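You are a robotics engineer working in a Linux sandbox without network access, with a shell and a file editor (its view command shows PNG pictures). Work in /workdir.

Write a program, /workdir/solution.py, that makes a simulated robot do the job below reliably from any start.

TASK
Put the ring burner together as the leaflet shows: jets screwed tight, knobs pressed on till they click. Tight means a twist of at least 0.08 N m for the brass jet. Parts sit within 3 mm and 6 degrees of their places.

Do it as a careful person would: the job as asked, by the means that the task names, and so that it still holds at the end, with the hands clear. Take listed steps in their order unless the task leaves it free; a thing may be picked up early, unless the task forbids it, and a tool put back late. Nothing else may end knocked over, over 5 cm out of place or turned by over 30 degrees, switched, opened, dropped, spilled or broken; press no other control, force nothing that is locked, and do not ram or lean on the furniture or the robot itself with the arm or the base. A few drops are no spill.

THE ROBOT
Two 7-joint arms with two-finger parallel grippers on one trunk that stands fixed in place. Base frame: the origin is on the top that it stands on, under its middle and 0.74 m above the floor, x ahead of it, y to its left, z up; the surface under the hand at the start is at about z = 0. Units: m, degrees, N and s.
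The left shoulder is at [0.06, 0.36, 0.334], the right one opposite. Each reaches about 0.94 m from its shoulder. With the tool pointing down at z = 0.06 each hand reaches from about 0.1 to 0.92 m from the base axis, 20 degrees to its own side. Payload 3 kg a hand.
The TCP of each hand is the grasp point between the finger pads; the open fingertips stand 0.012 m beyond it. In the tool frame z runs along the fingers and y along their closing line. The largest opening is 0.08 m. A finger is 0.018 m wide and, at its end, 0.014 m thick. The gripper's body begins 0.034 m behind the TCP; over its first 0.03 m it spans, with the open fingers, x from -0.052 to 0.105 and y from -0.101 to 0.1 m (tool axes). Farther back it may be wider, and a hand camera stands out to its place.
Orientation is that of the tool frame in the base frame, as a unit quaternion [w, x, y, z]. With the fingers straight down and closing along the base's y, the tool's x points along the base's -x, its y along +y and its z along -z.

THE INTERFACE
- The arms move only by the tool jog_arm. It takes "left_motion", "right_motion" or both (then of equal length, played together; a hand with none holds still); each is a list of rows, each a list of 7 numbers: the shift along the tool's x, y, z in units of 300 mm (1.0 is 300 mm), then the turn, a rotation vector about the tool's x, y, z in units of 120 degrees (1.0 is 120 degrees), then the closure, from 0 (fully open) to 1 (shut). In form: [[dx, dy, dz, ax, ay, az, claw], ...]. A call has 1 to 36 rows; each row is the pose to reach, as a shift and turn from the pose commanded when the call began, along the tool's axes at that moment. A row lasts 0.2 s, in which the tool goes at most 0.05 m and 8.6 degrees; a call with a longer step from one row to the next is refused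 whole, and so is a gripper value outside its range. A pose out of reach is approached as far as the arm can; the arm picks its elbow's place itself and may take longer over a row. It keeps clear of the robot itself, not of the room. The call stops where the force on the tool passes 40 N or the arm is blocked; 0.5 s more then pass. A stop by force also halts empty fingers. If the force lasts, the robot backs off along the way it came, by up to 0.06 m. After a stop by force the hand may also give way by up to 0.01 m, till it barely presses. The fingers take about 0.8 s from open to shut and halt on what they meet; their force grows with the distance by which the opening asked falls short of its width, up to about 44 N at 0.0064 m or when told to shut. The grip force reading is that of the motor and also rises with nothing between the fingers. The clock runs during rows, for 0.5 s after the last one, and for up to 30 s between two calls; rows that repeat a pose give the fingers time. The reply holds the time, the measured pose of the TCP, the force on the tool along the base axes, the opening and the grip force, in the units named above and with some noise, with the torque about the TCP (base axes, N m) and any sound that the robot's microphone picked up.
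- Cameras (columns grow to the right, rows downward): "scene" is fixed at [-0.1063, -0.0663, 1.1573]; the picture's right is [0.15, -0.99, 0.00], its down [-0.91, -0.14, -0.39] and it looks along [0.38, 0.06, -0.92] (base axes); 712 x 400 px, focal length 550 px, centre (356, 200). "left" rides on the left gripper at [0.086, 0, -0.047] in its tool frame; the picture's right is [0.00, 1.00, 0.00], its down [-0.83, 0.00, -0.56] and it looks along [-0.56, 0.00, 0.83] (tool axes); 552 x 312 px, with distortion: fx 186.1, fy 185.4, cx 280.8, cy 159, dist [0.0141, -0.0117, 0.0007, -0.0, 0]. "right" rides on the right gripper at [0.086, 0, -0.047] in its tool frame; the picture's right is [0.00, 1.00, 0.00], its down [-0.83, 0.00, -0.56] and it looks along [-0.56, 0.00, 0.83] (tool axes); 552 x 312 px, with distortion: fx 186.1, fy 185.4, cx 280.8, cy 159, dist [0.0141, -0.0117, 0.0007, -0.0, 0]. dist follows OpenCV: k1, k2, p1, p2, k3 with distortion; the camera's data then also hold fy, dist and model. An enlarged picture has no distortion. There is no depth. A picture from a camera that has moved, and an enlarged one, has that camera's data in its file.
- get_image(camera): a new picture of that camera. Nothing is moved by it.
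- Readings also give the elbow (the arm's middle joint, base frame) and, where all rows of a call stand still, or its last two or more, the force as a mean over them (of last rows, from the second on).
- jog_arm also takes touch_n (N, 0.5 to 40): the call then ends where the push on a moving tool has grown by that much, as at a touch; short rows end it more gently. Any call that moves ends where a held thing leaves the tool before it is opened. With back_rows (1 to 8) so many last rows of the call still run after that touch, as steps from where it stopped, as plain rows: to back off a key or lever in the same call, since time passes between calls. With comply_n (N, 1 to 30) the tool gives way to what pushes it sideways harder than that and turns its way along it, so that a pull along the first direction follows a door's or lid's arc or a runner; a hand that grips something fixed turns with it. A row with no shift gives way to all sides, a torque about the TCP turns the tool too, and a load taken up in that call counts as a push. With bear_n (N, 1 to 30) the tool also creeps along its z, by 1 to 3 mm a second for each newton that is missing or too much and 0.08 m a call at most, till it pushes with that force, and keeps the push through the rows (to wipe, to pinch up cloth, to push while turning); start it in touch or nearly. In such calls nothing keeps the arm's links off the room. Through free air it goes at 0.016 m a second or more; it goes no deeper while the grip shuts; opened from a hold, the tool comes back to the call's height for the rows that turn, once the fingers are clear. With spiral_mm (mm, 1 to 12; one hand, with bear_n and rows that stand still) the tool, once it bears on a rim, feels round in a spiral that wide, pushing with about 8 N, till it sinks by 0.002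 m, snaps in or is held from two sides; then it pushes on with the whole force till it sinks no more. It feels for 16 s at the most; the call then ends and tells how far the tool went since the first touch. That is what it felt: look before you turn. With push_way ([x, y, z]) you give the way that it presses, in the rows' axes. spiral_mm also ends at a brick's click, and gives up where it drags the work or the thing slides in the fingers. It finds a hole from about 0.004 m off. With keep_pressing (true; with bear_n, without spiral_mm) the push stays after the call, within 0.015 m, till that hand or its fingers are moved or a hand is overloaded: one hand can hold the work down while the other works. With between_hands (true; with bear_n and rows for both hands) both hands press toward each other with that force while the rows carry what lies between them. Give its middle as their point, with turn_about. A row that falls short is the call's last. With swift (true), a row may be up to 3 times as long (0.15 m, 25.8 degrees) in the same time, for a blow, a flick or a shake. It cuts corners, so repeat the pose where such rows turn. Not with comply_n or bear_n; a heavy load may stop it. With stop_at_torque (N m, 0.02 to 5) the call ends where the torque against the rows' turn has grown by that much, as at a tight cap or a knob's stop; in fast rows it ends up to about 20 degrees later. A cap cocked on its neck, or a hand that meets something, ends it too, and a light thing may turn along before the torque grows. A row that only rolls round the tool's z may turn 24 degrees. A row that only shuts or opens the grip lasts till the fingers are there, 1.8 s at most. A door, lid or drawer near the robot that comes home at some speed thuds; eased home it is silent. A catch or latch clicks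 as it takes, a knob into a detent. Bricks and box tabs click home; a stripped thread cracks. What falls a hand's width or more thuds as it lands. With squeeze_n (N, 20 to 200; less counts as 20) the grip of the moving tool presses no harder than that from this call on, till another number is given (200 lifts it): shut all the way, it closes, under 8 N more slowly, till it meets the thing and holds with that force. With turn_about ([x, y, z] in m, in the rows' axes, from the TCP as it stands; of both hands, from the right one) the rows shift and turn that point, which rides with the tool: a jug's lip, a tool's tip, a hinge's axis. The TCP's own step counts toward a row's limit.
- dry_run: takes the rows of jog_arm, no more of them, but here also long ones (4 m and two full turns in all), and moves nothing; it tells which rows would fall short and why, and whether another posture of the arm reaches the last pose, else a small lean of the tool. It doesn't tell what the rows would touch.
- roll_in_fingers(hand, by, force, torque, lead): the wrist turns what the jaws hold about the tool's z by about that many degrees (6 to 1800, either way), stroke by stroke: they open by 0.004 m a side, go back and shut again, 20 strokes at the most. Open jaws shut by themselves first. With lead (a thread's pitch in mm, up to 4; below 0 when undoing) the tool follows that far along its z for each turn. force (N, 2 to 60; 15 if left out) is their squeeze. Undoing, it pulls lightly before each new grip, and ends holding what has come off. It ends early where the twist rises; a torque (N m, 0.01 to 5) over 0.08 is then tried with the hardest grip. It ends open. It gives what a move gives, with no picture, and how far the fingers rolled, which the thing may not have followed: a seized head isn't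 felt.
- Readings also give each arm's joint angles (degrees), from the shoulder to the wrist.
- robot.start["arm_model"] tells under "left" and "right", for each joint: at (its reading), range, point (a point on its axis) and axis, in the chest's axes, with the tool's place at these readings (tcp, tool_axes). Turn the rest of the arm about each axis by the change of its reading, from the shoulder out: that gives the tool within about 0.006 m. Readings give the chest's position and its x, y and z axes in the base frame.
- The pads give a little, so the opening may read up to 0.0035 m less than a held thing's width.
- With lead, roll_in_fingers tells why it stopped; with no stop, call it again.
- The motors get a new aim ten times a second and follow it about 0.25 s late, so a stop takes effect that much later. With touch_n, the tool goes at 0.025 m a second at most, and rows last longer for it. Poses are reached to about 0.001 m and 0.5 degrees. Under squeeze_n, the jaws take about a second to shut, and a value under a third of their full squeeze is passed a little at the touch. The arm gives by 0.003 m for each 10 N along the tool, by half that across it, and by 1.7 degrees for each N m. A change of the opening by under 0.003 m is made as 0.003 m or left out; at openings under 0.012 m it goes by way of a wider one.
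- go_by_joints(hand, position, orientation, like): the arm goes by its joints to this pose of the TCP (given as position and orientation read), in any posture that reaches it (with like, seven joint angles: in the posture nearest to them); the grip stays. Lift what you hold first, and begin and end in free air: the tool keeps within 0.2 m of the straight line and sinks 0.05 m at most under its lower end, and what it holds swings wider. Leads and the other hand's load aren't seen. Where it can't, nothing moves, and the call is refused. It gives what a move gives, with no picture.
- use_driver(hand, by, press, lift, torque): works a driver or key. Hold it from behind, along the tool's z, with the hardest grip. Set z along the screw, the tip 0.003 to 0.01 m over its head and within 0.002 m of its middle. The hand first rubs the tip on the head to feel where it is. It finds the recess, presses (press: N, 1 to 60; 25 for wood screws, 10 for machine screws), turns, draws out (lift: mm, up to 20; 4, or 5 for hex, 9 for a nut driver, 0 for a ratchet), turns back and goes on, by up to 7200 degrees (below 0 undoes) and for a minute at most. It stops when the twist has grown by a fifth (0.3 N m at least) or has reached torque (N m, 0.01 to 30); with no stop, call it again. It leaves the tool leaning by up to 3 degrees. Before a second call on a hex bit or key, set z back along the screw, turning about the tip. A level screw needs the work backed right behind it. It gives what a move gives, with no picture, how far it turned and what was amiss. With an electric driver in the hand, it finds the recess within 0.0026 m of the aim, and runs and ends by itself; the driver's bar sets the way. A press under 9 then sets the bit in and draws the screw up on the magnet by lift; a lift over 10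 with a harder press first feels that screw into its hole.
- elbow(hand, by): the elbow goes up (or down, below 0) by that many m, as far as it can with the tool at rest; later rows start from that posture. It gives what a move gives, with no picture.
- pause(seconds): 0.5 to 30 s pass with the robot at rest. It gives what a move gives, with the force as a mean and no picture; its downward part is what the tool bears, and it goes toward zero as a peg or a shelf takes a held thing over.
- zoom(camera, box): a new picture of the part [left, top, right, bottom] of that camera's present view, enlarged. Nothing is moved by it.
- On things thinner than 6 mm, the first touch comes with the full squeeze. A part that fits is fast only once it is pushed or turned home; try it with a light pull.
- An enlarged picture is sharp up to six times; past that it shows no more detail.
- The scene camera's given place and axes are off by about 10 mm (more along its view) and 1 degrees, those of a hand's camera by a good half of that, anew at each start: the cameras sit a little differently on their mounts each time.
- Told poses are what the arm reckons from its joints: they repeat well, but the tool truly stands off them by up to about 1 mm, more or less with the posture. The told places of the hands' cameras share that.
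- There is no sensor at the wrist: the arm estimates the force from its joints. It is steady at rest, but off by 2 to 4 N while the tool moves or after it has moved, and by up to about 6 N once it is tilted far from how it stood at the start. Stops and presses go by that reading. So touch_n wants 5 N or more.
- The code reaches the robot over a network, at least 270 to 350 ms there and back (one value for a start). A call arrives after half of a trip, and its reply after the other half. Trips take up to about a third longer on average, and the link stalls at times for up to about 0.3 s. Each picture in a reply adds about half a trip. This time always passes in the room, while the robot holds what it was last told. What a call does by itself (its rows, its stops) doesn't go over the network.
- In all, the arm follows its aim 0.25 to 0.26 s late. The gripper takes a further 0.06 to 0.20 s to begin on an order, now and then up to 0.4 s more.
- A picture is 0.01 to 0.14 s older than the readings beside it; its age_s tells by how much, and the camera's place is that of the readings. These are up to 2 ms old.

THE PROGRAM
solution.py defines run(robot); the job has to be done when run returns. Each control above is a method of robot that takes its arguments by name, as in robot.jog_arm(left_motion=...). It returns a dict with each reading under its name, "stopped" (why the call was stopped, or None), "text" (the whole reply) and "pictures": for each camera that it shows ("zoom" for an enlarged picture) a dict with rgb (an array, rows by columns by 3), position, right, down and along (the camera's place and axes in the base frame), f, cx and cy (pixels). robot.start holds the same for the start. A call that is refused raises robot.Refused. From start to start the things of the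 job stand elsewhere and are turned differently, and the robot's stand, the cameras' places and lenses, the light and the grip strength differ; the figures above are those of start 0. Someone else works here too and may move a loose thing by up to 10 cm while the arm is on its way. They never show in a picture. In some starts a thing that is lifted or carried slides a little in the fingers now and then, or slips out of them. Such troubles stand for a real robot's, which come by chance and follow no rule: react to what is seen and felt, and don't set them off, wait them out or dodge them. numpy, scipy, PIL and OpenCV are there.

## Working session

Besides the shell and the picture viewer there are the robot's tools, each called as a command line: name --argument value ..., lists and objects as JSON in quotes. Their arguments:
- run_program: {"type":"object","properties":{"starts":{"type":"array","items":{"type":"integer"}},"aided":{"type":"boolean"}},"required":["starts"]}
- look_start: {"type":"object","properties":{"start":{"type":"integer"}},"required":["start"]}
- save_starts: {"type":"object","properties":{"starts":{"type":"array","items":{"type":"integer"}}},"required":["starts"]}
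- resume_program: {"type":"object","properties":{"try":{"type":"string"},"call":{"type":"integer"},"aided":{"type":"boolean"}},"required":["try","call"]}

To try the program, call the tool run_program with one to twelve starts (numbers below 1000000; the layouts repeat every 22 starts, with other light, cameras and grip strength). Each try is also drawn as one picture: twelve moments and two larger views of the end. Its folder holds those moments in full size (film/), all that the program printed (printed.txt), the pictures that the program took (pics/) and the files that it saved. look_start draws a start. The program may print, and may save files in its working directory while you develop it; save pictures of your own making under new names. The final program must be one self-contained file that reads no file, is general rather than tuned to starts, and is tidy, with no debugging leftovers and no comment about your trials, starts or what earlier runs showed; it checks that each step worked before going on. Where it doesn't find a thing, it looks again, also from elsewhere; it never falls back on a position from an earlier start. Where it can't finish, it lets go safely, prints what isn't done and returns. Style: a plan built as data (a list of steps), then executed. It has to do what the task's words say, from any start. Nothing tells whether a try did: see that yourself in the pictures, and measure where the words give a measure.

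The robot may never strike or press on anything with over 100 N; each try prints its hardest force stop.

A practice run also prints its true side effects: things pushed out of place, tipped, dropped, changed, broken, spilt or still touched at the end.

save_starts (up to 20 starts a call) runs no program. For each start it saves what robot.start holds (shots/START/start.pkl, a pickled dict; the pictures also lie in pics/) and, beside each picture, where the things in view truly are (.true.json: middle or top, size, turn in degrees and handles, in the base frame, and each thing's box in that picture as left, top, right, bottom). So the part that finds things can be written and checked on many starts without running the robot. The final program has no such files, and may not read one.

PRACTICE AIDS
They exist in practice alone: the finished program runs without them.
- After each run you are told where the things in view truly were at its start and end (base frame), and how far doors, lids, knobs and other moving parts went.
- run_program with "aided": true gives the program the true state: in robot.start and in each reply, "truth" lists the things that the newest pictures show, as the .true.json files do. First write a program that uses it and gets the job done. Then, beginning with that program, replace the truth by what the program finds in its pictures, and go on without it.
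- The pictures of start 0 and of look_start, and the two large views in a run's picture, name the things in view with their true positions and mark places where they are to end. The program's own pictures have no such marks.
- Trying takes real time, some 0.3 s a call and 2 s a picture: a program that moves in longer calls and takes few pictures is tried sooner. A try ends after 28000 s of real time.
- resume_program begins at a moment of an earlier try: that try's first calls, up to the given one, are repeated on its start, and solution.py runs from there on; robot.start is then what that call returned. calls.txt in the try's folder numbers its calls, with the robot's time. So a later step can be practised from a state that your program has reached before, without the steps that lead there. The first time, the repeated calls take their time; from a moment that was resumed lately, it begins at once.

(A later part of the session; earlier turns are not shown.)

```bash
cd /workdir && cat src/i_job.py
```

```text
# ---------------------------------------------------------------- doing the job

ATTEMPTS = 12
# Camera points for each arm, round by round, from which the whole table is looked over.
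SURVEYS = [([(0.31, y, 0.38) for y in (0.48, 0.24, 0.0)], [(0.31, y, 0.38) for y in (-0.64, -0.42, -0.2)]),
           ([(0.42, y, 0.36) for y in (0.56, 0.34, 0.12)], [(0.42, y, 0.36) for y in (-0.54, -0.32, -0.1)]),
           ([(0.24, y, 0.36) for y in (0.6, 0.1, -0.14)], [(0.24, y, 0.36) for y in (-0.6, -0.1, 0.14)])]
# Camera points in the frame's axes (mm) from which each camera is calibrated, and what they must take in.
CALIBRATION_EYES = [(-170, 0, 190), (-60, -130, 190), (-60, 130, 190), (60, 0, 210), (-60, 0, 230)]
CALIBRATION_SIGHTS = [(0, -85, 30), (0, 85, 30), (-155, -45, 40), (-155, 45, 40), (15, 0, 30)]


class Job:
    def __init__(self, robot, plan):
        self.room, self.plan = Room(robot), {step.name: step for step in plan}
        self.done = {}
        self.surveys = itertools.cycle(SURVEYS)
        self.latest = None

    def seat(self, step):
        return self.room.frame @ step.seat

    def planner(self, kind, *left_out):
        """A planner for the next step that needs a part of that kind."""
        step = next(step for step in self.plan.values() if step.kind is kind and step.name not in self.done)
        return Planner(self.room, kind, self.seat(step), self.room.bodies(*left_out))

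    # ------------------------------------------------------------ looking

    def sweep(self, arm, eyes):
        views = []
        for eye in eyes:
            try:
                self.room.station(arm, np.array(eye), [(x, eye[1] + y, 0) for x in (0.09, 0.6) for y in (-0.2, 0.2)])
            except Setback as setback:
                print(f"A view is left out: {setback}.")
                continue
            views += [arm.look([(x + a, eye[1] + y + b, BOARD_TOP) for a in (-0.14, 0.14) for b in (-0.12, 0.12)], 0)
                      for x in (0.21, 0.47) for y in (-0.1, 0.1)]
        return views

    def calibrate_cameras(self):
        frames, sights = [], apply(self.room.frame, np.array(CALIBRATION_SIGHTS) * MM)
        for arm in self.room.arms[::-1]:
            views = []
            for eye in CALIBRATION_EYES:
                self.room.station(arm, apply(self.room.frame, np.array(eye) * MM), sights)
                views.append(arm.look(sights, 0))
            frames.append(calibrate(arm, views, self.room.frame))
        self.room.board = self.room.frame = blend(*frames, [0.5])[0]

    def explain_known(self, views, *sought):
        """Takes all that is known out of the views, but for the sought things."""
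        room = self.room
        for view in views:
            spared = np.any([view.covered(thing.kind.shape, thing.T) for thing in sought], axis=0)
            for shape, T in room.fixtures[1:] + [(LEAFLET, room.board)]:
                view.explain(shape, T, list(view.colours), spared)
            for shape, T in view.hand:
                view.explain(shape, T, list(view.colours))
            view.explain(BOARD, room.board)
            view.explain(FRAME, room.frame, ["black"])
            view.explain(FITTINGS, room.frame, ["brass"])
        for thing in room.things:
            if thing.T is not None and thing not in sought:
                explain(views, thing.kind, thing.T)

    def follow_frame(self, views):
        """Finds a frame that has been shifted, with all that is fitted to it; tells whether it had been."""
        room, views = self.room, showing(views, FRAME, self.room.frame)[:6]
        starts = [shifted(room.frame @ mm(R=turn(Z, yaw)), (*step, 0))
                  for yaw in range(-20, 21, 4) for step in 50 * MM * square(2) if np.hypot(*step) < 0.12]
        slid = sorted((slide(FRAME, T, views, 27 * MM) for T in starts if views), key=lambda pair: -pair[1])
        options = [(max(1.25 * agreement(FRAME, room.frame, views)[0], 0.15), room.frame)]
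        for T in [room.frame] + [T for T, _ in slid[:4]]:
            T = fit(FRAME, T, views, certainty((5, 5, 0.01), (0.01, 0.01, 3)), reaches=(6, 4, 2.5, 1.5, 0.9, 0.5))[0]
            options.append((agreement(FRAME, T, views)[0], T))
        T = max(options, key=lambda option: option[0])[1]
        if close(T, room.frame, 2.5, 0.8):
            return False
        for thing in self.done.values():
            thing.T = T @ inverse(room.frame) @ thing.T
        room.frame = T
        return True

    def take_stock(self):
        """Looks over the table until the frame and all parts that aren't fitted yet are found."""
        room, views = self.room, []
        missing = Counter(step.kind for step in self.plan.values() if step.name not in self.done)
        for survey in itertools.islice(self.surveys, len(SURVEYS)):
            fresh = [view for arm, eyes in zip(room.arms, survey) for view in self.sweep(arm, eyes)]
            if room.frame is None:
                room.board = room.frame = find_frame(fresh)
                if room.frame is None:
                    continue
                self.calibrate_cameras()
            elif not views:
                self.follow_frame(fresh)
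            if not views:
                room.things = list(self.done.values())
            self.explain_known(fresh)
            views += fresh
            for kind in filter(missing.get, KINDS.values()):
                for T in search(kind, missing[kind], views, TABLE, room.bodies()):
                    room.things.append(Thing(kind, T))
                    missing[kind] -= 1
                    if self.racked(room.things[-1]) and not self.done:
                        room.holders.append(resting(HOLDER, swing(T[:3, 2], Z) @ T[:3, :3], np.r_[T[:2, 3], BOARD_TOP]))
            if not any(missing.values()):
                return

    @staticmethod
    def racked(thing):
        """Whether the part stands in a holder or a socket."""
        return thing.kind.shape is SUPPORT and thing.T[2, 2] > 0.95

    def find(self, arm, thing, border, reach):
        """Looks for a loose part within so many cells of where it was; tells whether it is there."""
        view = arm.look(apply(thing.T, thing.kind.shape.creases[0]), border * MM)
        shape, bodies = thing.kind.shape, self.room.bodies(thing)
        if self.racked(thing):
            T = fit(shape, thing.T, [view], certainty((1, 1, 0.5), (0.4, 0.4, 1)), bodies)[0]
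            if agreement(shape, T, [view], bodies, thing.kind.colour)[0] > 0.3:
                thing.T = T
                return True
        self.explain_known([view], thing)
        places = apply(thing.T, shape.middle)[:2] + CELL * square(reach)
        for thing.T in search(thing.kind, 1, [view], places, bodies, thing.T):
            return True
        return False

    def spot(self, arm, thing):
        """Finds a loose part afresh: from where the hand is, else from higher up."""
        if self.find(arm, thing, 12, 1) or self.find(arm, thing, 90, 5):
            return
        ground = thing.T[:3, 3] * (1, 1, 0)
        for aside in (-0.05, 0, 0.3), (0.05, 0.06, 0.28), (0.14, -0.05, 0.28):
            with suppress(Setback):
                self.room.station(arm, ground + aside, ground + np.c_[0.13 * square(1), np.zeros(9)])
                if self.find(arm, thing, 120, 6):
                    return
        thing.T = None
        raise Setback(f"the {thing.kind.name} is not where it was")

    def measure_held(self, arm):
        """Finds how the held part sits in the fingers; it counts as unmoved unless the picture says otherwise."""
        shape, expected, axes = arm.held.kind.shape, arm.T @ arm.held_at, arm.T[:3, :3]
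        views = [arm.look(apply(expected, shape.creases[0]), 15 * MM)]
        T = fit(shape, expected, views, certainty((0.6, 0.6, 0.5), 1, axes), reaches=(2, 1.2, 0.7, 0.4))[0]
        options = [(max(1.15 * agreement(shape, T, views)[0], 0.15), T)]
        for slid, swung in itertools.product((0, 6), (0, -15, 15)):
            start = shifted(turned(expected, turn(axes[:, 1], swung), arm.T[:3, 3]), -slid * MM * Z)
            T = fit(shape, start, views, certainty((3, 0.6, 3), (2, 6, 1), axes), reaches=(5, 3, 2, 1.2, 0.7, 0.4))[0]
            options.append((agreement(shape, T, views)[0], T))
        arm.held_at = inverse(arm.T) @ max(options, key=lambda option: option[0])[1]

    def make_sure_of_frame(self, arm):
        """Looks at the whole frame from higher up, and comes back unless it has been shifted."""
        here = arm.aim
        self.room.rise(arm)
        if self.follow_frame([arm.look(apply(self.room.frame, FRAME.creases[0][::20]), 60 * MM)]):
            raise Setback("the frame has been shifted")
        arm.glide(here, 15 * MM)

    def measure_seat(self, arm, step):
        """Finds the step's seat from close by."""
        room, seat = self.room, self.seat(step)
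        views = [arm.look(apply(seat, step.kind.shape.creases[0]), border * MM) for border in (15, 90)]
        load = [(arm.held.kind.shape, arm.T @ arm.held_at)] if arm.held else []
        for play in 1, 0.1:
            frame = fit(FRAME, room.frame, views, certainty((1, 1, play), 0.15 * play), room.bodies(FRAME) + load)[0]
            if abs((frame @ step.seat)[2, 3] - seat[2, 3]) < 2 * MM:
                break
        if agreement(FRAME, frame, views[1:], room.bodies(FRAME) + load)[0] < 0.3:
            self.make_sure_of_frame(arm)
        shifts = []
        for name in filter(self.done.get, step.mates):
            mate, due = self.done[name], frame @ self.plan[name].seat
            T = fit(mate.kind.shape, pose(due[:3, 3], mate.T[:3, :3]), views, certainty((1, 1, 0.3), 0.2),
                    room.bodies(mate) + load)[0]
            shifts.append(T[:3, 3] - due[:3, 3])
        return shifted(pose((frame @ step.seat)[:3, 3], seat[:3, :3]), np.mean(shifts, axis=0) / 2 if shifts else 0)

    # ------------------------------------------------------------ handling

    def loose(self, kind=None):
        return [thing for thing in self.room.things
                if kind in (None, thing.kind) and not thing.fitted and thing.T is not None]

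    def taking(self, things):
        """The best move that takes one of the things on its way to a seat, and that thing."""
        for way in Planner.direct, Planner.indirect:
            options = [(way(self.planner(thing.kind, thing), thing.T), thing) for thing in things]
            if any(move for move, _ in options):
                return min(options, key=lambda option: option[0].cost if option[0] else np.inf)
        return None, None

    def in_the_way(self, things):
        """A loose part that can be taken, and without which one of the things could."""
        for thing in things:
            others = sorted(self.loose(), key=lambda other: clearance(apply(thing.T, thing.kind.shape.skin()),
                                                                      [(other.kind.shape, other.T)]))
            for other in [other for other in others if other not in things][:3]:
                planner = self.planner(thing.kind, thing, other)
                if (planner.direct(thing.T) or planner.indirect(thing.T)) and self.taking([other])[0]:
                    return other
        return None

    def choose(self, step):
        """The part to take next for the step, and the move that takes it."""
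        if any(thing.T is None for thing in self.room.things) or not self.loose(step.kind):
            self.take_stock()
        things = self.loose(step.kind)
        if not things:
            raise Setback(f"no {step.kind.name} was found")
        things = [thing for thing in things if self.off_seat(step, thing.T)[0] < 25] or things
        move, thing = self.taking(things)
        if move is None and (other := self.in_the_way(things)):
            move, thing = self.taking([other])
        if move is None:
            things[0].T = None
            self.room.shunned.clear()
            raise Cramp(f"the fingers can't get at a {step.kind.name}")
        return move, thing

    def off_seat(self, step, T):
        """How many mm a part at T is beside its seat and over it."""
        way = (T[:3, 3] - self.seat(step)[:3, 3]) / MM
        return np.hypot(*way[:2]), way[2]

    def approach(self, move):
        self.latest = move
        if not close(move.arm.T, move.hover, 15, 12):
            self.room.travel(move.arm, move.q, None if move.arm.held else move.gap)

    def followed(self, move, thing, before):
        """The move taken along with a part that is seen close to where it was thought to be, or None."""
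        middle = apply(before, thing.kind.shape.middle)
        R = swing(before[:3, 2], thing.T[:3, 2]) if thing.kind.turns == ALL_ROUND else thing.T[:3, :3] @ before[:3, :3].T
        final = shifted(turned(move.final, R, middle), apply(thing.T, thing.kind.shape.middle) - middle)
        margins = eased(PICK_SEEN, self.room.daring)
        clear = np.isfinite(hand_costs(final[None], move.gap, self.room.bodies(thing), margins=margins)[0])
        return nudged(move, final) if clear else None

    def pick(self, step):
        """Closes a hand on the handiest part for the step, and gives its arm."""
        move, thing = self.choose(step)
        for _ in range(6):
            before = thing.T
            self.approach(move)
            self.spot(move.arm, thing)
            if followed := self.followed(move, thing, before):
                self.approach(followed)
                self.grasp(followed, thing)
                return move.arm
            move = self.taking([thing])[0]
            if move is None:
                raise Cramp(f"the fingers can't get at that {thing.kind.name}")
        raise Setback(f"the {thing.kind.name} is not seen the same way twice")

    def grasp(self, move, thing):
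        arm = move.arm
        if abs(arm.gap - move.gap) > 2 * MM:
            arm.set_gap(move.gap)
        arm.glide(move.hover)
        if not arm.can_reach(move.final):
            raise Shortfall(f"the {arm.name} arm can't reach the {thing.kind.name}")
        arrived = arm.creep(move.final) or arm.creep(move.final)
        if arrived:
            arm.set_gap(0)
        excess = np.clip(move.gap - move.width - 7 * MM, 2.5 * MM, 8 * MM)
        if not arrived or not move.width - 5 * MM < arm.gap < move.width + excess:
            arm.set_gap(move.gap)
            arm.glide(move.hover, 10 * MM)
            raise Setback(f"the fingers did not get round the {thing.kind.name}")
        miss = apply(inverse(move.final), arm.T[:3, 3]) * (1, 0, 1)
        arm.held, arm.held_at, arm.held_width = thing, shifted(move.held_at, -miss), move.width
        thing.T = None

    def lift(self, arm):
        arm.glide(shifted(arm.aim, 35 * MM * Z), 10 * MM)
        self.room.rise(arm)

    def let_go(self, arm, gap):
        """Opens the fingers and draws the hand back."""
        thing, arm.held = arm.held, None
        thing.T = arm.T @ arm.held_at
        arm.set_gap(gap)
        clear = shifted(arm.T, -22 * MM * arm.T[:3, 2])
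        arm.jog(between(arm.aim, clear, 6 * MM))
        with suppress(Shortfall):
            arm.glide(shifted(clear, max(40, thing.kind.entry - thing.kind.stop + 10) * MM * Z), 15 * MM)

    def set_down(self, arm, anyhow=True):
        """Puts the held part on a free spot, upright if it can, and looks how it has come to rest."""
        thing, skin = arm.held, arm.held.kind.shape.skin()
        self.measure_held(arm)
        move, aim = self.planner(thing.kind).parking(arm, anyhow)
        if move is None:
            raise Setback(f"there is no place to set the {thing.kind.name} down")
        self.approach(move)
        floor = apply(move.final @ move.held_at, skin)[:, 2].min()
        self.measure_held(arm)
        final = shifted(move.final, (floor - apply(move.final @ arm.held_at, skin)[:, 2].min()) * Z)
        if arm.creep(shifted(final, 3 * MM * Z)):
            arm.creep(shifted(final, -0.3 * MM * Z), MM)
        self.let_go(arm, move.gap)
        thing.T = come_to_rest(thing.kind, thing.T, aim)
        self.spot(arm, thing)

    def seating(self, arm):
        return self.planner(arm.held.kind).seating(arm, arm.q, arm.held_at, arm.held_width, SEAT_HELD)

    def bring(self, arm, step):
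        """Carries the held part to just over its seat; gives the move that seats it, or None where none does."""
        move = self.seating(arm)
        for _ in range(4):
            if move is None:
                return None
            self.approach(move)
            self.measure_held(arm)
            move = nudged(move, move.final @ move.held_at @ inverse(arm.held_at))
            if move and np.isfinite(seating_costs(step.kind, move.final[None], move.gap, self.room.bodies(), SEAT_SEEN)[0]):
                correction = self.measure_seat(arm, step)[:3, 3] - self.seat(step)[:3, 3]
                move = move._replace(final=shifted(move.final, correction))
                arm.glide(shifted(move.hover, correction))
                if not arm.can_reach(move.final):
                    raise Shortfall(f"the {arm.name} arm can't reach the seat of the {step.name}")
                above = shifted(move.final, (step.kind.entry + 3) * MM * Z)
                arm.glide(above, 8 * MM)
                arm.trim(above)
                return move
            move = self.seating(arm)
        raise Setback(f"the {step.kind.name} does not keep still in the fingers")

    # ------------------------------------------------------------ fastening

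    @staticmethod
    def short_of(arm, move):
        return (arm.T[2, 3] - move.final[2, 3]) / MM

    def lower(self, arm, step, move, depth):
        """Lowers the held part until it rests at most so many mm over its seat, feeling for the way in if need be."""
        for options in {}, {}, {"spiral_mm": 3}, {"spiral_mm": 5}:
            arm.bear(10, 1 if options else 1.2 + max(self.short_of(arm, move), 0) / 12, **options)
            if self.short_of(arm, move) <= depth:
                return
        raise Setback(f"the {step.name} stays {self.short_of(arm, move):.0f} mm over its seat")

    def set_in(self, arm, step, move):
        self.lower(arm, step, move, step.kind.stop + 2)
        self.let_go(arm, move.gap)

    def slip_over(self, arm, step, move):
        end = shifted(move.final, step.kind.stop * MM * Z)
        arm.creep(shifted(move.final, (step.kind.entry - 12) * MM * Z), 2 * MM)
        if self.short_of(arm, move) > step.kind.entry - 10 or not arm.creep(end):
            self.lower(arm, step, move, step.kind.stop + 8)
        self.let_go(arm, move.gap)

    def screw(self, arm, step, move):
        self.lower(arm, step, move, 6.8)
        thing, tight = arm.held, False
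        thing.T, arm.held = self.room.frame @ step.seat, None
        for _ in range(3):
            if not tight:
                reply = arm.call("roll_in_fingers", hand=arm.name, by=1800, force=15, torque=0.12, lead=1.0)
                tight = "rose to the torque" in reply["text"]
        arm.held = thing
        self.let_go(arm, max(arm.gap, move.gap))
        if not tight:
            raise Setback(f"the {step.name} did not come tight")

    def press(self, arm, step, move):
        """Presses harder and harder until the part clicks, yielding to what pushes the hand sideways."""
        thing, yielded = arm.held, np.zeros(3)
        self.lower(arm, step, move, 7.5)
        for force in 20, 30, 30:
            if not thing.clicked:
                aside = SIDEWAYS_GIVE * arm.force * (1, 1, 0)
                arm.bear(force, 2, aside)
                yielded += aside
        if not thing.clicked:
            arm.jog(between(arm.aim, shifted(arm.aim, -5 * MM * Z), 0.5 * MM))
        arm.bear(6, 2, -yielded)
        self.let_go(arm, move.gap)
        if not thing.clicked:
            raise Setback(f"the {step.name} did not click")

    def sits(self, step, thing, seat, views):
        """Whether the views show the part on its seat; it counts as seated unless it clearly looks otherwise."""
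        shape, bodies = step.kind.shape, self.room.bodies(thing)
        seated = pose(seat[:3, 3], swing(thing.T[:3, 2], seat[:3, 2]) @ thing.T[:3, :3])
        T = fit(shape, seated, views, certainty((0.5, 0.5, 0.2), (0.5, 0.5, 2)), bodies)[0]
        options = [(1.3 * agreement(shape, T, views, bodies)[0], T)]
        for height in np.arange(0, step.kind.entry + 4, 5):
            T = fit(shape, shifted(seated, height * MM * Z), views, certainty((0.7, 0.7, 3), 3), bodies)[0]
            options.append((agreement(shape, T, views, bodies)[0], T))
        share, thing.T = max(options, key=lambda option: option[0])
        miss = (thing.T[:3, 3] - seat[:3, 3]) / MM
        return share > 0.28 and np.hypot(*miss[:2]) < 4.5 and miss[2] < 2.8 and angle(thing.T[:3, 2], Z) < 5

    def check(self, arm, step, thing):
        """Looks whether the part sits on its seat, in doubt also from elsewhere."""
        seat, views = self.measure_seat(arm, step), []
        points = apply(seat, step.kind.shape.creases[0])
        for aside in None, (-0.13, 0, 0.17), (0, -0.13 * np.sign(seat[1, 3]), 0.17):
            if aside:
                self.room.station(arm, seat[:3, 3] + aside, points[::20])
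            views.append(arm.look(points, 15 * MM))
            if self.sits(step, thing, seat, views[-2:]):
                thing.fitted, self.done[step.name] = True, thing
                return
        raise Setback(f"the {step.name} does not sit right")

    # ------------------------------------------------------------ one step

    def holding(self):
        return next((arm for arm in self.room.arms if arm.held), None)

    def begun(self, arm, step):
        """The move that goes on with a part which was taken where it already sits in its mates, or None."""
        T = arm.T @ arm.held_at
        beside, over = self.off_seat(step, T)
        if arm.held.kind is step.kind and beside < 5 and over < step.kind.entry and angle(T[:3, 2], Z) < 5:
            return self.latest._replace(final=shifted(arm.T, -over * MM * Z))
        return None

    def fit_part(self, step):
        for _ in range(6):
            arm, move = self.holding(), None
            if arm is None:
                arm = self.pick(step)
                if not (move := self.begun(arm, step)):
                    self.lift(arm)
            thing = arm.held
            if thing.kind is step.kind and (move := move or self.bring(arm, step)):
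                step.fasten(self, arm, step, move)
                return self.check(arm, step, thing)
            self.set_down(arm)
        raise Setback(f"the {step.kind.name} can't be got into a grip that seats it")

    def shun(self, setback):
        """Makes the latest move less welcome, and tight grips more so where no other is left."""
        if isinstance(setback, Cramp):
            self.room.daring = min(self.room.daring + 1.5, 3)
        if self.latest:
            self.room.shunned.append((self.latest, FELL_SHORT if isinstance(setback, Shortfall) else WENT_WRONG))
        self.latest = None

    def carry_out(self, step):
        self.room.shunned, self.room.daring = [], 0
        for attempt in range(ATTEMPTS):
            try:
                if self.holding() and attempt % 3 == 2:
                    self.room.rise(self.holding())
                    self.set_down(self.holding(), anyhow=False)
                self.fit_part(step)
                return print(f"The {step.name} is in place.")
            except Setback as setback:
                print(f"The {step.name} needs another go: {setback}.")
                self.shun(setback)
        raise Setback(f"the {step.name} could not be fitted")

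    def lay_off(self, arm):
        """Lowers the held part from where it is until it touches, and lets it go."""
        arm.creep(shifted(arm.T, -arm.T[2, 3] * Z), 10 * MM)
        self.let_go(arm, arm.held_width + 12 * MM)

    def withdraw(self):
        """Puts down whatever is still held and takes the hands up."""
        for put_down in self.set_down, self.set_down, self.set_down, self.lay_off:
            try:
                for arm in self.room.arms:
                    if arm.held:
                        self.room.rise(arm)
                        put_down(arm)
                    self.room.rise(arm)
                return
            except Setback as setback:
                print(f"Withdrawing needs another go: {setback}.")
                self.shun(setback)
```

```bash
cd /workdir && cat src/e_arm.py src/f_room.py
```

```text
# ---------------------------------------------------------------- one arm

FULL_GAP = 80 * MM
SIDEWAYS_GIVE = 0.15 * MM       # for each newton
PICTURE_SIZE, PICTURE_CENTRE, PICTURE_FOCUS = np.array([552, 312]), np.array([280.8, 159]), 186


class Setback(Exception):
    """A step did not come out as planned."""


class Shortfall(Setback):
    """A move ended short of its goal."""


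class Cramp(Setback):
    """No grip has room enough."""


class Refusal(Shortfall):
    """The robot refused a call and did not move."""


def hindrance(reply):
    """What kept a move from its end, or None."""
    if reply["stopped"]:
        return reply["stopped"].split(" (the")[0]
    return "out of reach" if "out of reach" in reply["text"] else None


class Arm:
    """T is the tool's measured pose, aim its commanded one, and held_at a held part's pose in the tool's frame."""

    def __init__(self, robot, name):
        self.robot, self.name = robot, name
        self.links = Linkage(robot.start["arm_model"][name], robot.start["chest position"])
        self.mount = np.eye(4)
        self.held = self.held_at = self.held_width = None
        self.read(robot.start)
        self.closure = float(np.clip(1 - self.gap / FULL_GAP, 0, 1))

    def read(self, reply):
        w, *xyz = reply[f"{self.name}_orientation"]
        self.T = self.aim = pose(reply[f"{self.name}_position"], Rotation.from_quat([*xyz, w]).as_matrix())
        self.q = np.radians(reply[f"{self.name}_joint angles"]) * self.links.signs
        self.gap = reply[f"{self.name}_finger_gap"]
        self.force = np.array(reply[f"{self.name}_contact_force"])

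    def call(self, control, goal=None, **arguments):
        """Runs a control that should end at the goal, and watches over the held part."""
        gap = self.gap
        try:
            reply = getattr(self.robot, control)(**arguments)
        except self.robot.Refused as refusal:
            raise Refusal(f"{control} was refused: {refusal}") from None
        self.read(reply)
        if goal is not None and not hindrance(reply) and close(self.T, goal, 1.6, 1.2):
            self.aim = goal
        if self.held and (heard := reply["text"].partition("heard:")[2].split("\n")[0]):
            self.held.clicked = "snap" in heard or "click" in heard or (self.held.clicked and "pop" not in heard)
        if self.held and ("left the tool" in (reply["stopped"] or "") or self.gap < gap - 6 * MM):
            lost, self.held = self.held, None
            raise Setback(f"the {lost.kind.name} slipped out of the fingers")
        return reply

    def require(self, goal, reply):
        if hindrance(reply) or not close(self.T, goal, 15, 8):
            raise Shortfall(f"the {self.name} arm did not arrive ({hindrance(reply) or 'it ended elsewhere'})")

    def motion(self, path):
        steps = [np.eye(4) if T is self.aim else inverse(self.aim) @ T for T in path]
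        return {f"{self.name}_motion": [
            [*map(float, step[:3, 3] / 0.3), *map(float, np.degrees(spin_vector(step[:3, :3])) / 120), self.closure]
            for step in steps]}

    def jog(self, path, **options):
        return self.call("jog_arm", None if "bear_n" in options else path[-1], **self.motion(path), **options)

    def can_reach(self, goal):
        return "fall short" not in self.robot.dry_run(**self.motion(between(self.aim, goal)))["text"]

    def glide(self, goal, step=30 * MM, step_degrees=5.0):
        """Moves along the straight way to the goal, easing in and out."""
        distance, degrees = apart(self.aim, goal)
        count = int(np.ceil(1.5 * max(distance / step, degrees / step_degrees, 0.1)))
        path = blend(self.aim, goal, (1 - np.cos(np.pi * np.arange(1, count + 1) / count)) / 2)
        for first in range(0, count, 36):
            self.require(path[first:first + 36][-1], self.jog(path[first:first + 36]))

    def creep(self, goal, step=5 * MM):
        """Moves slowly to the goal and stops at a touch; tells whether it got there."""
        self.jog(between(self.aim, goal, step, 2)[:36], touch_n=10)
        return apart(self.T, goal)[0] < 3 * MM

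    def trim(self, goal):
        """Makes up for the sag under a load."""
        for _ in range(2):
            if not close(self.T, goal, 0.9, 0.5):
                self.jog(blend(self.aim, goal @ inverse(self.T) @ self.aim, [0.8]))

    def bear(self, force, seconds, aside=0, **options):
        """Pushes down with that force for so long, with the aim shifted aside."""
        return self.jog([shifted(self.aim, aside)] * min(36, int(seconds / 0.2) + 1), bear_n=force,
                        push_way=(-Z @ self.aim[:3, :3]).tolist(), **options)

    def swing(self, q, halvings=3):
        """Moves straight in the joints' space into the posture q, in legs that keep the tool near a straight line."""
        poses = self.links.tool(np.linspace(self.q, q, 9))
        goal, way = poses[-1], poses[:, :3, 3]
        bulge = np.linalg.norm(way - np.linspace(way[0], way[-1], 9), axis=1).max()
        if bulge < 0.17 and way[:, 2].min() > way[[0, -1], 2].min() - 0.035 or not halvings:
            *xyz, w = map(float, Rotation.from_matrix(goal[:3, :3]).as_quat())
            try:
                return self.require(goal, self.call(
                    "go_by_joints", goal, hand=self.name, position=goal[:3, 3].tolist(), orientation=[w, *xyz],
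                    like=np.degrees(q * self.links.signs).tolist()))
            except Refusal:
                if not halvings:
                    return self.glide(goal)
        for stop in (self.q + q) / 2, q:
            self.swing(stop, halvings - 1)

    def set_gap(self, gap):
        self.closure = float(np.clip(1 - gap / FULL_GAP, 0, 1))
        self.jog([self.aim])

    def pixels(self, points, T=None):
        """Where the points lie in the hand camera's whole picture with the tool at T."""
        seen = apply(inverse((self.T if T is None else T) @ CAMERA @ self.mount), points)
        return PICTURE_CENTRE + PICTURE_FOCUS * seen[..., :2] / np.maximum(seen[..., 2:], 10 * MM)

    def look(self, points, border):
        """An enlarged picture that takes in the points and a border around them."""
        around = np.reshape(points, (-1, 1, 3)) + border * np.vstack([np.eye(3), -np.eye(3)])
        pixels = np.clip(self.pixels(around.reshape(-1, 3)), 0, PICTURE_SIZE)
        half = PICTURE_SIZE / 2 * max(1 / 6, *np.ptp(pixels, axis=0) / PICTURE_SIZE)
        middle = np.clip((pixels.min(0) + pixels.max(0)) / 2, half, PICTURE_SIZE - half)
        box = [int(round(edge)) for edge in (*middle - half, *middle + half)]
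        return View(self.robot.zoom(camera=self.name, box=box)["pictures"]["zoom"], self)
# ---------------------------------------------------------------- keeping clear

FAR = 40 * MM
TRAVEL_HEIGHT = 0.17
ANY_SWAY = 90
# The left arm's posture out of the way, with its shoulder turned to leave room in front, and an easy one.
PARKED, EASY = (-12, -16, 78, 128, 16, 56, 0), np.radians([0, 0, 0, 130, 0, 50, 0])
# Joint moves that leave a downward tool's orientation about as it is.
LEVEL_MOVES = np.array([(1, 0, 0, 0, 0, 0, 1), (0, 1, 0, -1, 0, 0, 0), (0, 0, 0, 1, 0, -1, 0)])
WALL = Shape([block(705, 900, -1500, 1500, 0, 1500), block(640, 900, 480, 1500, 70, 260)], step=100)
UNSEEN = Shape([Prism([[(520, 0), (680, 280), (800, 280), (800, 0)]], (-700, 700), ON_EDGE)], step=100)
POLE = Shape([block(-100, 92, -28, 28, 60, 128), Lathe([(0, 0), (48, 0), (48, 110), (42, 110), (42, 950), (0, 950)])],
             step=30)
FOOT = Shape([Prism([[(74, -40), (74, 40), (25, 97), (-20, 97), (-155, 75), (-155, -75), (-20, -97), (25, -97)]],
                    (0, 18)), Lathe([(0, 0), (70, 0), (58, 100), (56, 200), (0, 200)])], step=20)

# The robot keeps its arms out of this space around the pole, and its hands out of this one around each foot.
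TRUNK = Shape([Lathe([(0, 0), (60, 0), (60, 950), (0, 950)])], step=30)
BARRED = Shape([Lathe([(0, 0), (100, 0), (100, 130), (94, 200), (0, 200)])], step=20)


def clearance(points, bodies, radii=0.0):
    """The least distance, up to FAR, from each set of points or balls to the placed shapes."""
    sets = points.reshape(-1, *points.shape[-2:])
    radii, gaps = np.broadcast_to(radii, sets.shape[1]), np.full(len(sets), FAR)
    axes = np.ascontiguousarray(sets.transpose(2, 0, 1))
    low, high = axes.min(2), axes.max(2)
    for shape, T in bodies:
        middle = apply(T, shape.middle)[:, None]
        reach = (np.abs(T[:3, :3]) @ shape.half + radii.max() + FAR)[:, None]
        rows = np.flatnonzero(((low < middle + reach) & (high > middle - reach)).all(0))
        if len(rows):
            row, point = np.nonzero((np.abs(axes[:, rows] - middle[..., None]) < reach[..., None]).all(0))
            np.minimum.at(gaps, rows[row], shape.distance(apply(inverse(T), sets[rows[row], point])) - radii[point])
    return gaps.reshape(points.shape[:-2])


def finger_points(gap):
    return np.vstack([apply(T, FINGER.skin(3.5 * MM)) for T in finger_places(gap)])


def finger_corners(gap):
    return np.array(list(itertools.product((-9 * MM, 9 * MM), (-gap / 2, gap / 2), (12 * MM,))))


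@dataclass(eq=False)
class Thing:
    """A part; it has no pose while it is held or lost."""
    kind: object
    T: np.ndarray
    fitted: bool = False
    clicked: bool = False


class Room:
    """The two arms among everything that they must not hit.

    Shunned are the moves that went wrong; daring is by how many mm less room will do for a grip in a tight place."""

    def __init__(self, robot):
        self.arms = [Arm(robot, "left"), Arm(robot, "right")]
        self.fixtures = [(WALL, np.eye(4)), (POLE, np.eye(4))]
        self.fixtures += [(FOOT, pose(arm.links.shoulder * (1, 1, 0))) for arm in self.arms]
        self.barred = [(BARRED, T) for _, T in self.fixtures[2:]]
        self.board = self.frame = None
        self.holders, self.things = [], []
        self.shunned, self.daring = [], 0

    def other(self, arm):
        return self.arms[arm is self.arms[0]]

    def blame(self, arm, final):
        """How much speaks against a move of the arm to that pose, from like ones that went wrong."""
        return sum(weight for move, weight in self.shunned if move.arm is arm and close(move.final, final, 25, 20))

    def bodies(self, *left_out):
        if self.frame is None:
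            return self.fixtures + [(UNSEEN, np.eye(4))]
        return (self.fixtures + [(LEAFLET, self.board), (BOARD, self.board)] + [(FRAME, self.frame)][FRAME in left_out:]
                + [(HOLDER, T) for T in self.holders]
                + [(thing.kind.shape, thing.T) for thing in self.things if thing.T is not None and thing not in left_out])

    @staticmethod
    def parked(arm):
        return np.radians(PARKED) * np.where(np.arange(7) % 2, 1, arm.links.side)

    def is_parked(self, arm):
        return close(arm.T, arm.links.tool(self.parked(arm)), 30, 15)

    def arm_clearance(self, arm, q, beside=None):
        """How far the links keep from the room, from each other and from the other arm in the posture beside."""
        balls = arm.links.balls(q)
        moving = BALL_LINK >= 1
        links = moving & ~HAND_BALLS
        other = self.other(arm)
        if beside is None:
            beside = other.q if self.is_parked(other) else self.parked(other)
        across = np.linalg.norm(balls[:, moving, None] - other.links.balls(beside), axis=-1)
        across -= BALL_RADIUS[moving, None] + BALL_RADIUS + BALL_MARGIN
        return np.min([arm.links.own_clearance(balls), across.min((1, 2)),
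                       clearance(balls[:, links], self.bodies() + [(TRUNK, np.eye(4))], BALL_RADIUS[links]),
                       (balls[:, links, 2] - BALL_RADIUS[links]).min(1) - 20 * MM], axis=0)

    def postures(self, arm, targets):
        """The easiest posture for each target and its cost, which is infinite where there is none."""
        q, reached = arm.links.postures(targets)
        play, stretch = arm.links.play(q), np.maximum(1.5 - q[..., 3], 0)
        twist = np.abs(q[..., [2, 4]]).sum(2) + 0.2 * np.abs(q[..., 6] - (arm.links.low[6] + arm.links.high[6]) / 2)
        ease = np.where(reached & (play > 4) & (stretch < 0.7), twist + 8 * stretch + 3 * np.maximum(1 - play / 20, 0), np.inf)
        ranks, costs = ease.argsort(1).argsort(1), np.full(ease.shape, np.inf)
        for first, last in (0, 1), (1, 5), (5, 24):
            tried = (ranks >= first) & (ranks < last) & (ease < costs.min(1, keepdims=True))
            if tried.any():
                room = self.arm_clearance(arm, q[tried])
                costs[tried] = np.where(room > 8 * MM, ease[tried] + 3 * (1 - room / FAR), np.inf)
        return q[np.arange(len(q)), costs.argmin(1)], costs.min(1)

    def follow(self, arm, q, targets):
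        """The postures near q that reach the targets, and which of them do so with room to spare."""
        q, reached = arm.links.follow(q, targets)
        return q, reached & (arm.links.play(q) > 4) & (self.arm_clearance(arm, q) > 8 * MM)

    def passage(self, arm):
        load = (arm.held.kind, arm.held_at) if arm.held else ()
        return Passage(self, arm, self.bodies() + self.barred, arm.gap, *load, beside=self.other(arm).q)

    def rise(self, arm):
        """Takes the hand up to travelling height, by feel where no way is known to be clear."""
        q = self.passage(arm).raised(arm.q)
        if q is None:
            arm.creep(shifted(arm.T, 60 * MM * Z))
        elif q is not arm.q:
            with suppress(Shortfall):
                arm.glide(arm.links.tool(q))

    def cross(self, arm, q):
        """Takes the raised arm over everything and down into the posture q."""
        passage = self.passage(arm)
        stops = passage.route(arm.q, q)
        if stops is None:
            legs = passage.route(arm.q, self.parked(arm)), passage.route(self.parked(arm), q)
            if None in legs:
                raise Setback(f"the {arm.name} arm finds no clear way")
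            stops = legs[0] + legs[1]
        for stop in stops:
            arm.swing(stop)
        if stops[-1] is not q:
            arm.glide(arm.links.tool(q), 20 * MM)

    def travel(self, arm, q, gap=None):
        """Takes the arm to the posture q, with the other one out of the way; empty fingers go to the gap."""
        other = self.other(arm)
        if not self.is_parked(other):
            self.rise(other)
            self.cross(other, self.parked(other))
        regrip = gap is not None and abs(gap - arm.gap) > 2 * MM
        if np.abs(q - arm.q).max() < 0.35 and not regrip:
            if self.passage(arm).straight(arm.q, arm.links.tool(q)) is not None:
                return arm.glide(arm.links.tool(q), 15 * MM)
        self.rise(arm)
        if regrip:
            arm.set_gap(gap)
        self.cross(arm, q)

    def station(self, arm, eye, points):
        """Brings the hand camera to the eye point, turned so that it sees the points past the fingers."""
        turns = [pointing_down(yaw, tilt) for yaw in range(0, 360, 15) for tilt in (-35, -25, -15, 0, 15, 30)]
        poses = np.array([pose(eye - R @ CAMERA[:3, 3], R) for R in turns])
        spread = np.array([np.abs((arm.pixels(points, T) - (280, 120)) / (260, 120)).max() for T in poses])
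        poses, spread = poses[np.argsort(spread)[:48]], np.sort(spread)[:48]
        q, costs = self.postures(arm, poses)
        costs += 6 * spread
        costs[clearance(apply(poses, self.passage(arm).points), self.bodies()) < 20 * MM] = np.inf
        if not np.isfinite(costs.min()):
            raise Setback(f"the {arm.name} camera can't get there")
        self.travel(arm, q[costs.argmin()], FULL_GAP)


class Passage:
    """Ways for one arm past the bodies, with its fingers at the gap and maybe a part of some kind between them."""

    def __init__(self, room, arm, bodies, gap, kind=None, held_at=None, beside=None):
        self.room, self.arm, self.links, self.bodies, self.beside = room, arm, arm.links, bodies, beside
        load = [apply(held_at, kind.shape.skin()[::2])] if kind else []
        self.points = np.vstack([PALM.skin(10 * MM), finger_points(gap)[::2], *load])
        self.sway = kind.sway if kind else ANY_SWAY

    def leeway(self, q, thin=1):
        """For each posture how far the links and the hand keep from things, and the hand from the table."""
        hand = apply(self.links.tool(q), self.points[::thin])
        return np.c_[self.room.arm_clearance(self.arm, q, self.beside), clearance(hand, self.bodies),
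                     hand[..., 2].min(1) - TRAVEL_HEIGHT + 45 * MM]

    def tilts(self, q):
        return np.degrees(np.arccos(np.clip(-self.links.tool(q)[:, 2, 2], -1, 1)))

    def straight(self, q, goal):
        """The posture in which a straight move from q to the goal ends, or None where that way isn't clear."""
        postures = self.links.trace(q, between(self.links.tool(q), goal, 15 * MM))
        if postures is None or self.links.play(postures).min() < min(2, self.links.play(q) - 2):
            return None
        leeway = self.leeway(postures)[:, :2]
        return postures[-1] if np.all(leeway > np.minimum(leeway[0], 8 * MM) - 3 * MM) else None

    def raised(self, q):
        """The posture at or near travelling height that a straight move from q leads to, or None."""
        T = self.links.tool(q)
        outward = unit((T[:3, 3] - self.links.shoulder) * (1, 1, 0))
        for less, lean in itertools.product((0, 40 * MM), (0, 0.3, -0.3, 0.7)):
            rise = TRAVEL_HEIGHT - less - apply(T, self.points)[:, 2].min()
            end = q if rise < 5 * MM else self.straight(q, shifted(T, rise * (Z + lean * outward)))
            if end is not None:
                return end
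        return None

    def route(self, start, end):
        """Postures to swing through from the posture start to over the posture end, or None."""
        end = self.raised(end)
        if start is None or end is None:
            return None
        ends = np.array([start, end])
        spare, steepest = self.leeway(ends, 3), self.tilts(ends).max() + self.sway

        def free(q):
            needed = (spare - 3 * MM + 15 * MM * np.abs(q[:, None] - ends).max(2, keepdims=True)).min(1)
            return ((self.leeway(q, 3) > np.minimum(needed, 20 * MM)).all(1) & (self.tilts(q) < steepest)
                    & (self.links.play(q) > 1))

        def linked(a, b):
            return bool(free(np.linspace(a, b, int(np.degrees(np.abs(b - a).max()) / 4) + 3)[1:-1]).all())

        return [end] if linked(start, end) else detour(start, end, free, linked, len(self.room.shunned))


def detour(start, end, free, linked, seed):
    """A short chain of linked postures from start (left out) to end, sought among free ones drawn by chance."""
    chance, count = np.random.default_rng(seed), 500
    stops = start + (end - start) * (chance.uniform(-0.1, 1.1, (count, 1)) + chance.normal(0, 0.2, (count, 7))).clip(0, 1)
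    stops[:, 1:6] += chance.uniform(-0.2, 1.2, (count, 1)).clip(0, 1) * (EASY - stops)[:, 1:6]
    stops += chance.normal(0, 0.2, (count, len(LEVEL_MOVES))) @ LEVEL_MOVES
    stops = np.vstack([start, end, stops[free(stops)][:150]])
    lengths = 0.5 + cdist(stops, stops)
    lengths[0, 1] = lengths[1, 0] = np.inf
    tried = set()
    while len(tried) < 400:
        before = dijkstra(lengths, indices=0, return_predecessors=True)[1]
        chain = [1]
        while chain[0] > 0:
            chain.insert(0, before[chain[0]])
        if chain[0] < 0:
            return None
        for a, b in sorted(zip(chain, chain[1:]), key=min):
            if (a, b) not in tried and not linked(stops[a], stops[b]):
                lengths[a, b] = lengths[b, a] = np.inf
                lengths[max(a, b)] *= 1.05
            tried.add((a, b))
            if np.isinf(lengths[a, b]):
                break
        else:
            return list(stops[chain[1:-1]]) + [end]
    return None
```

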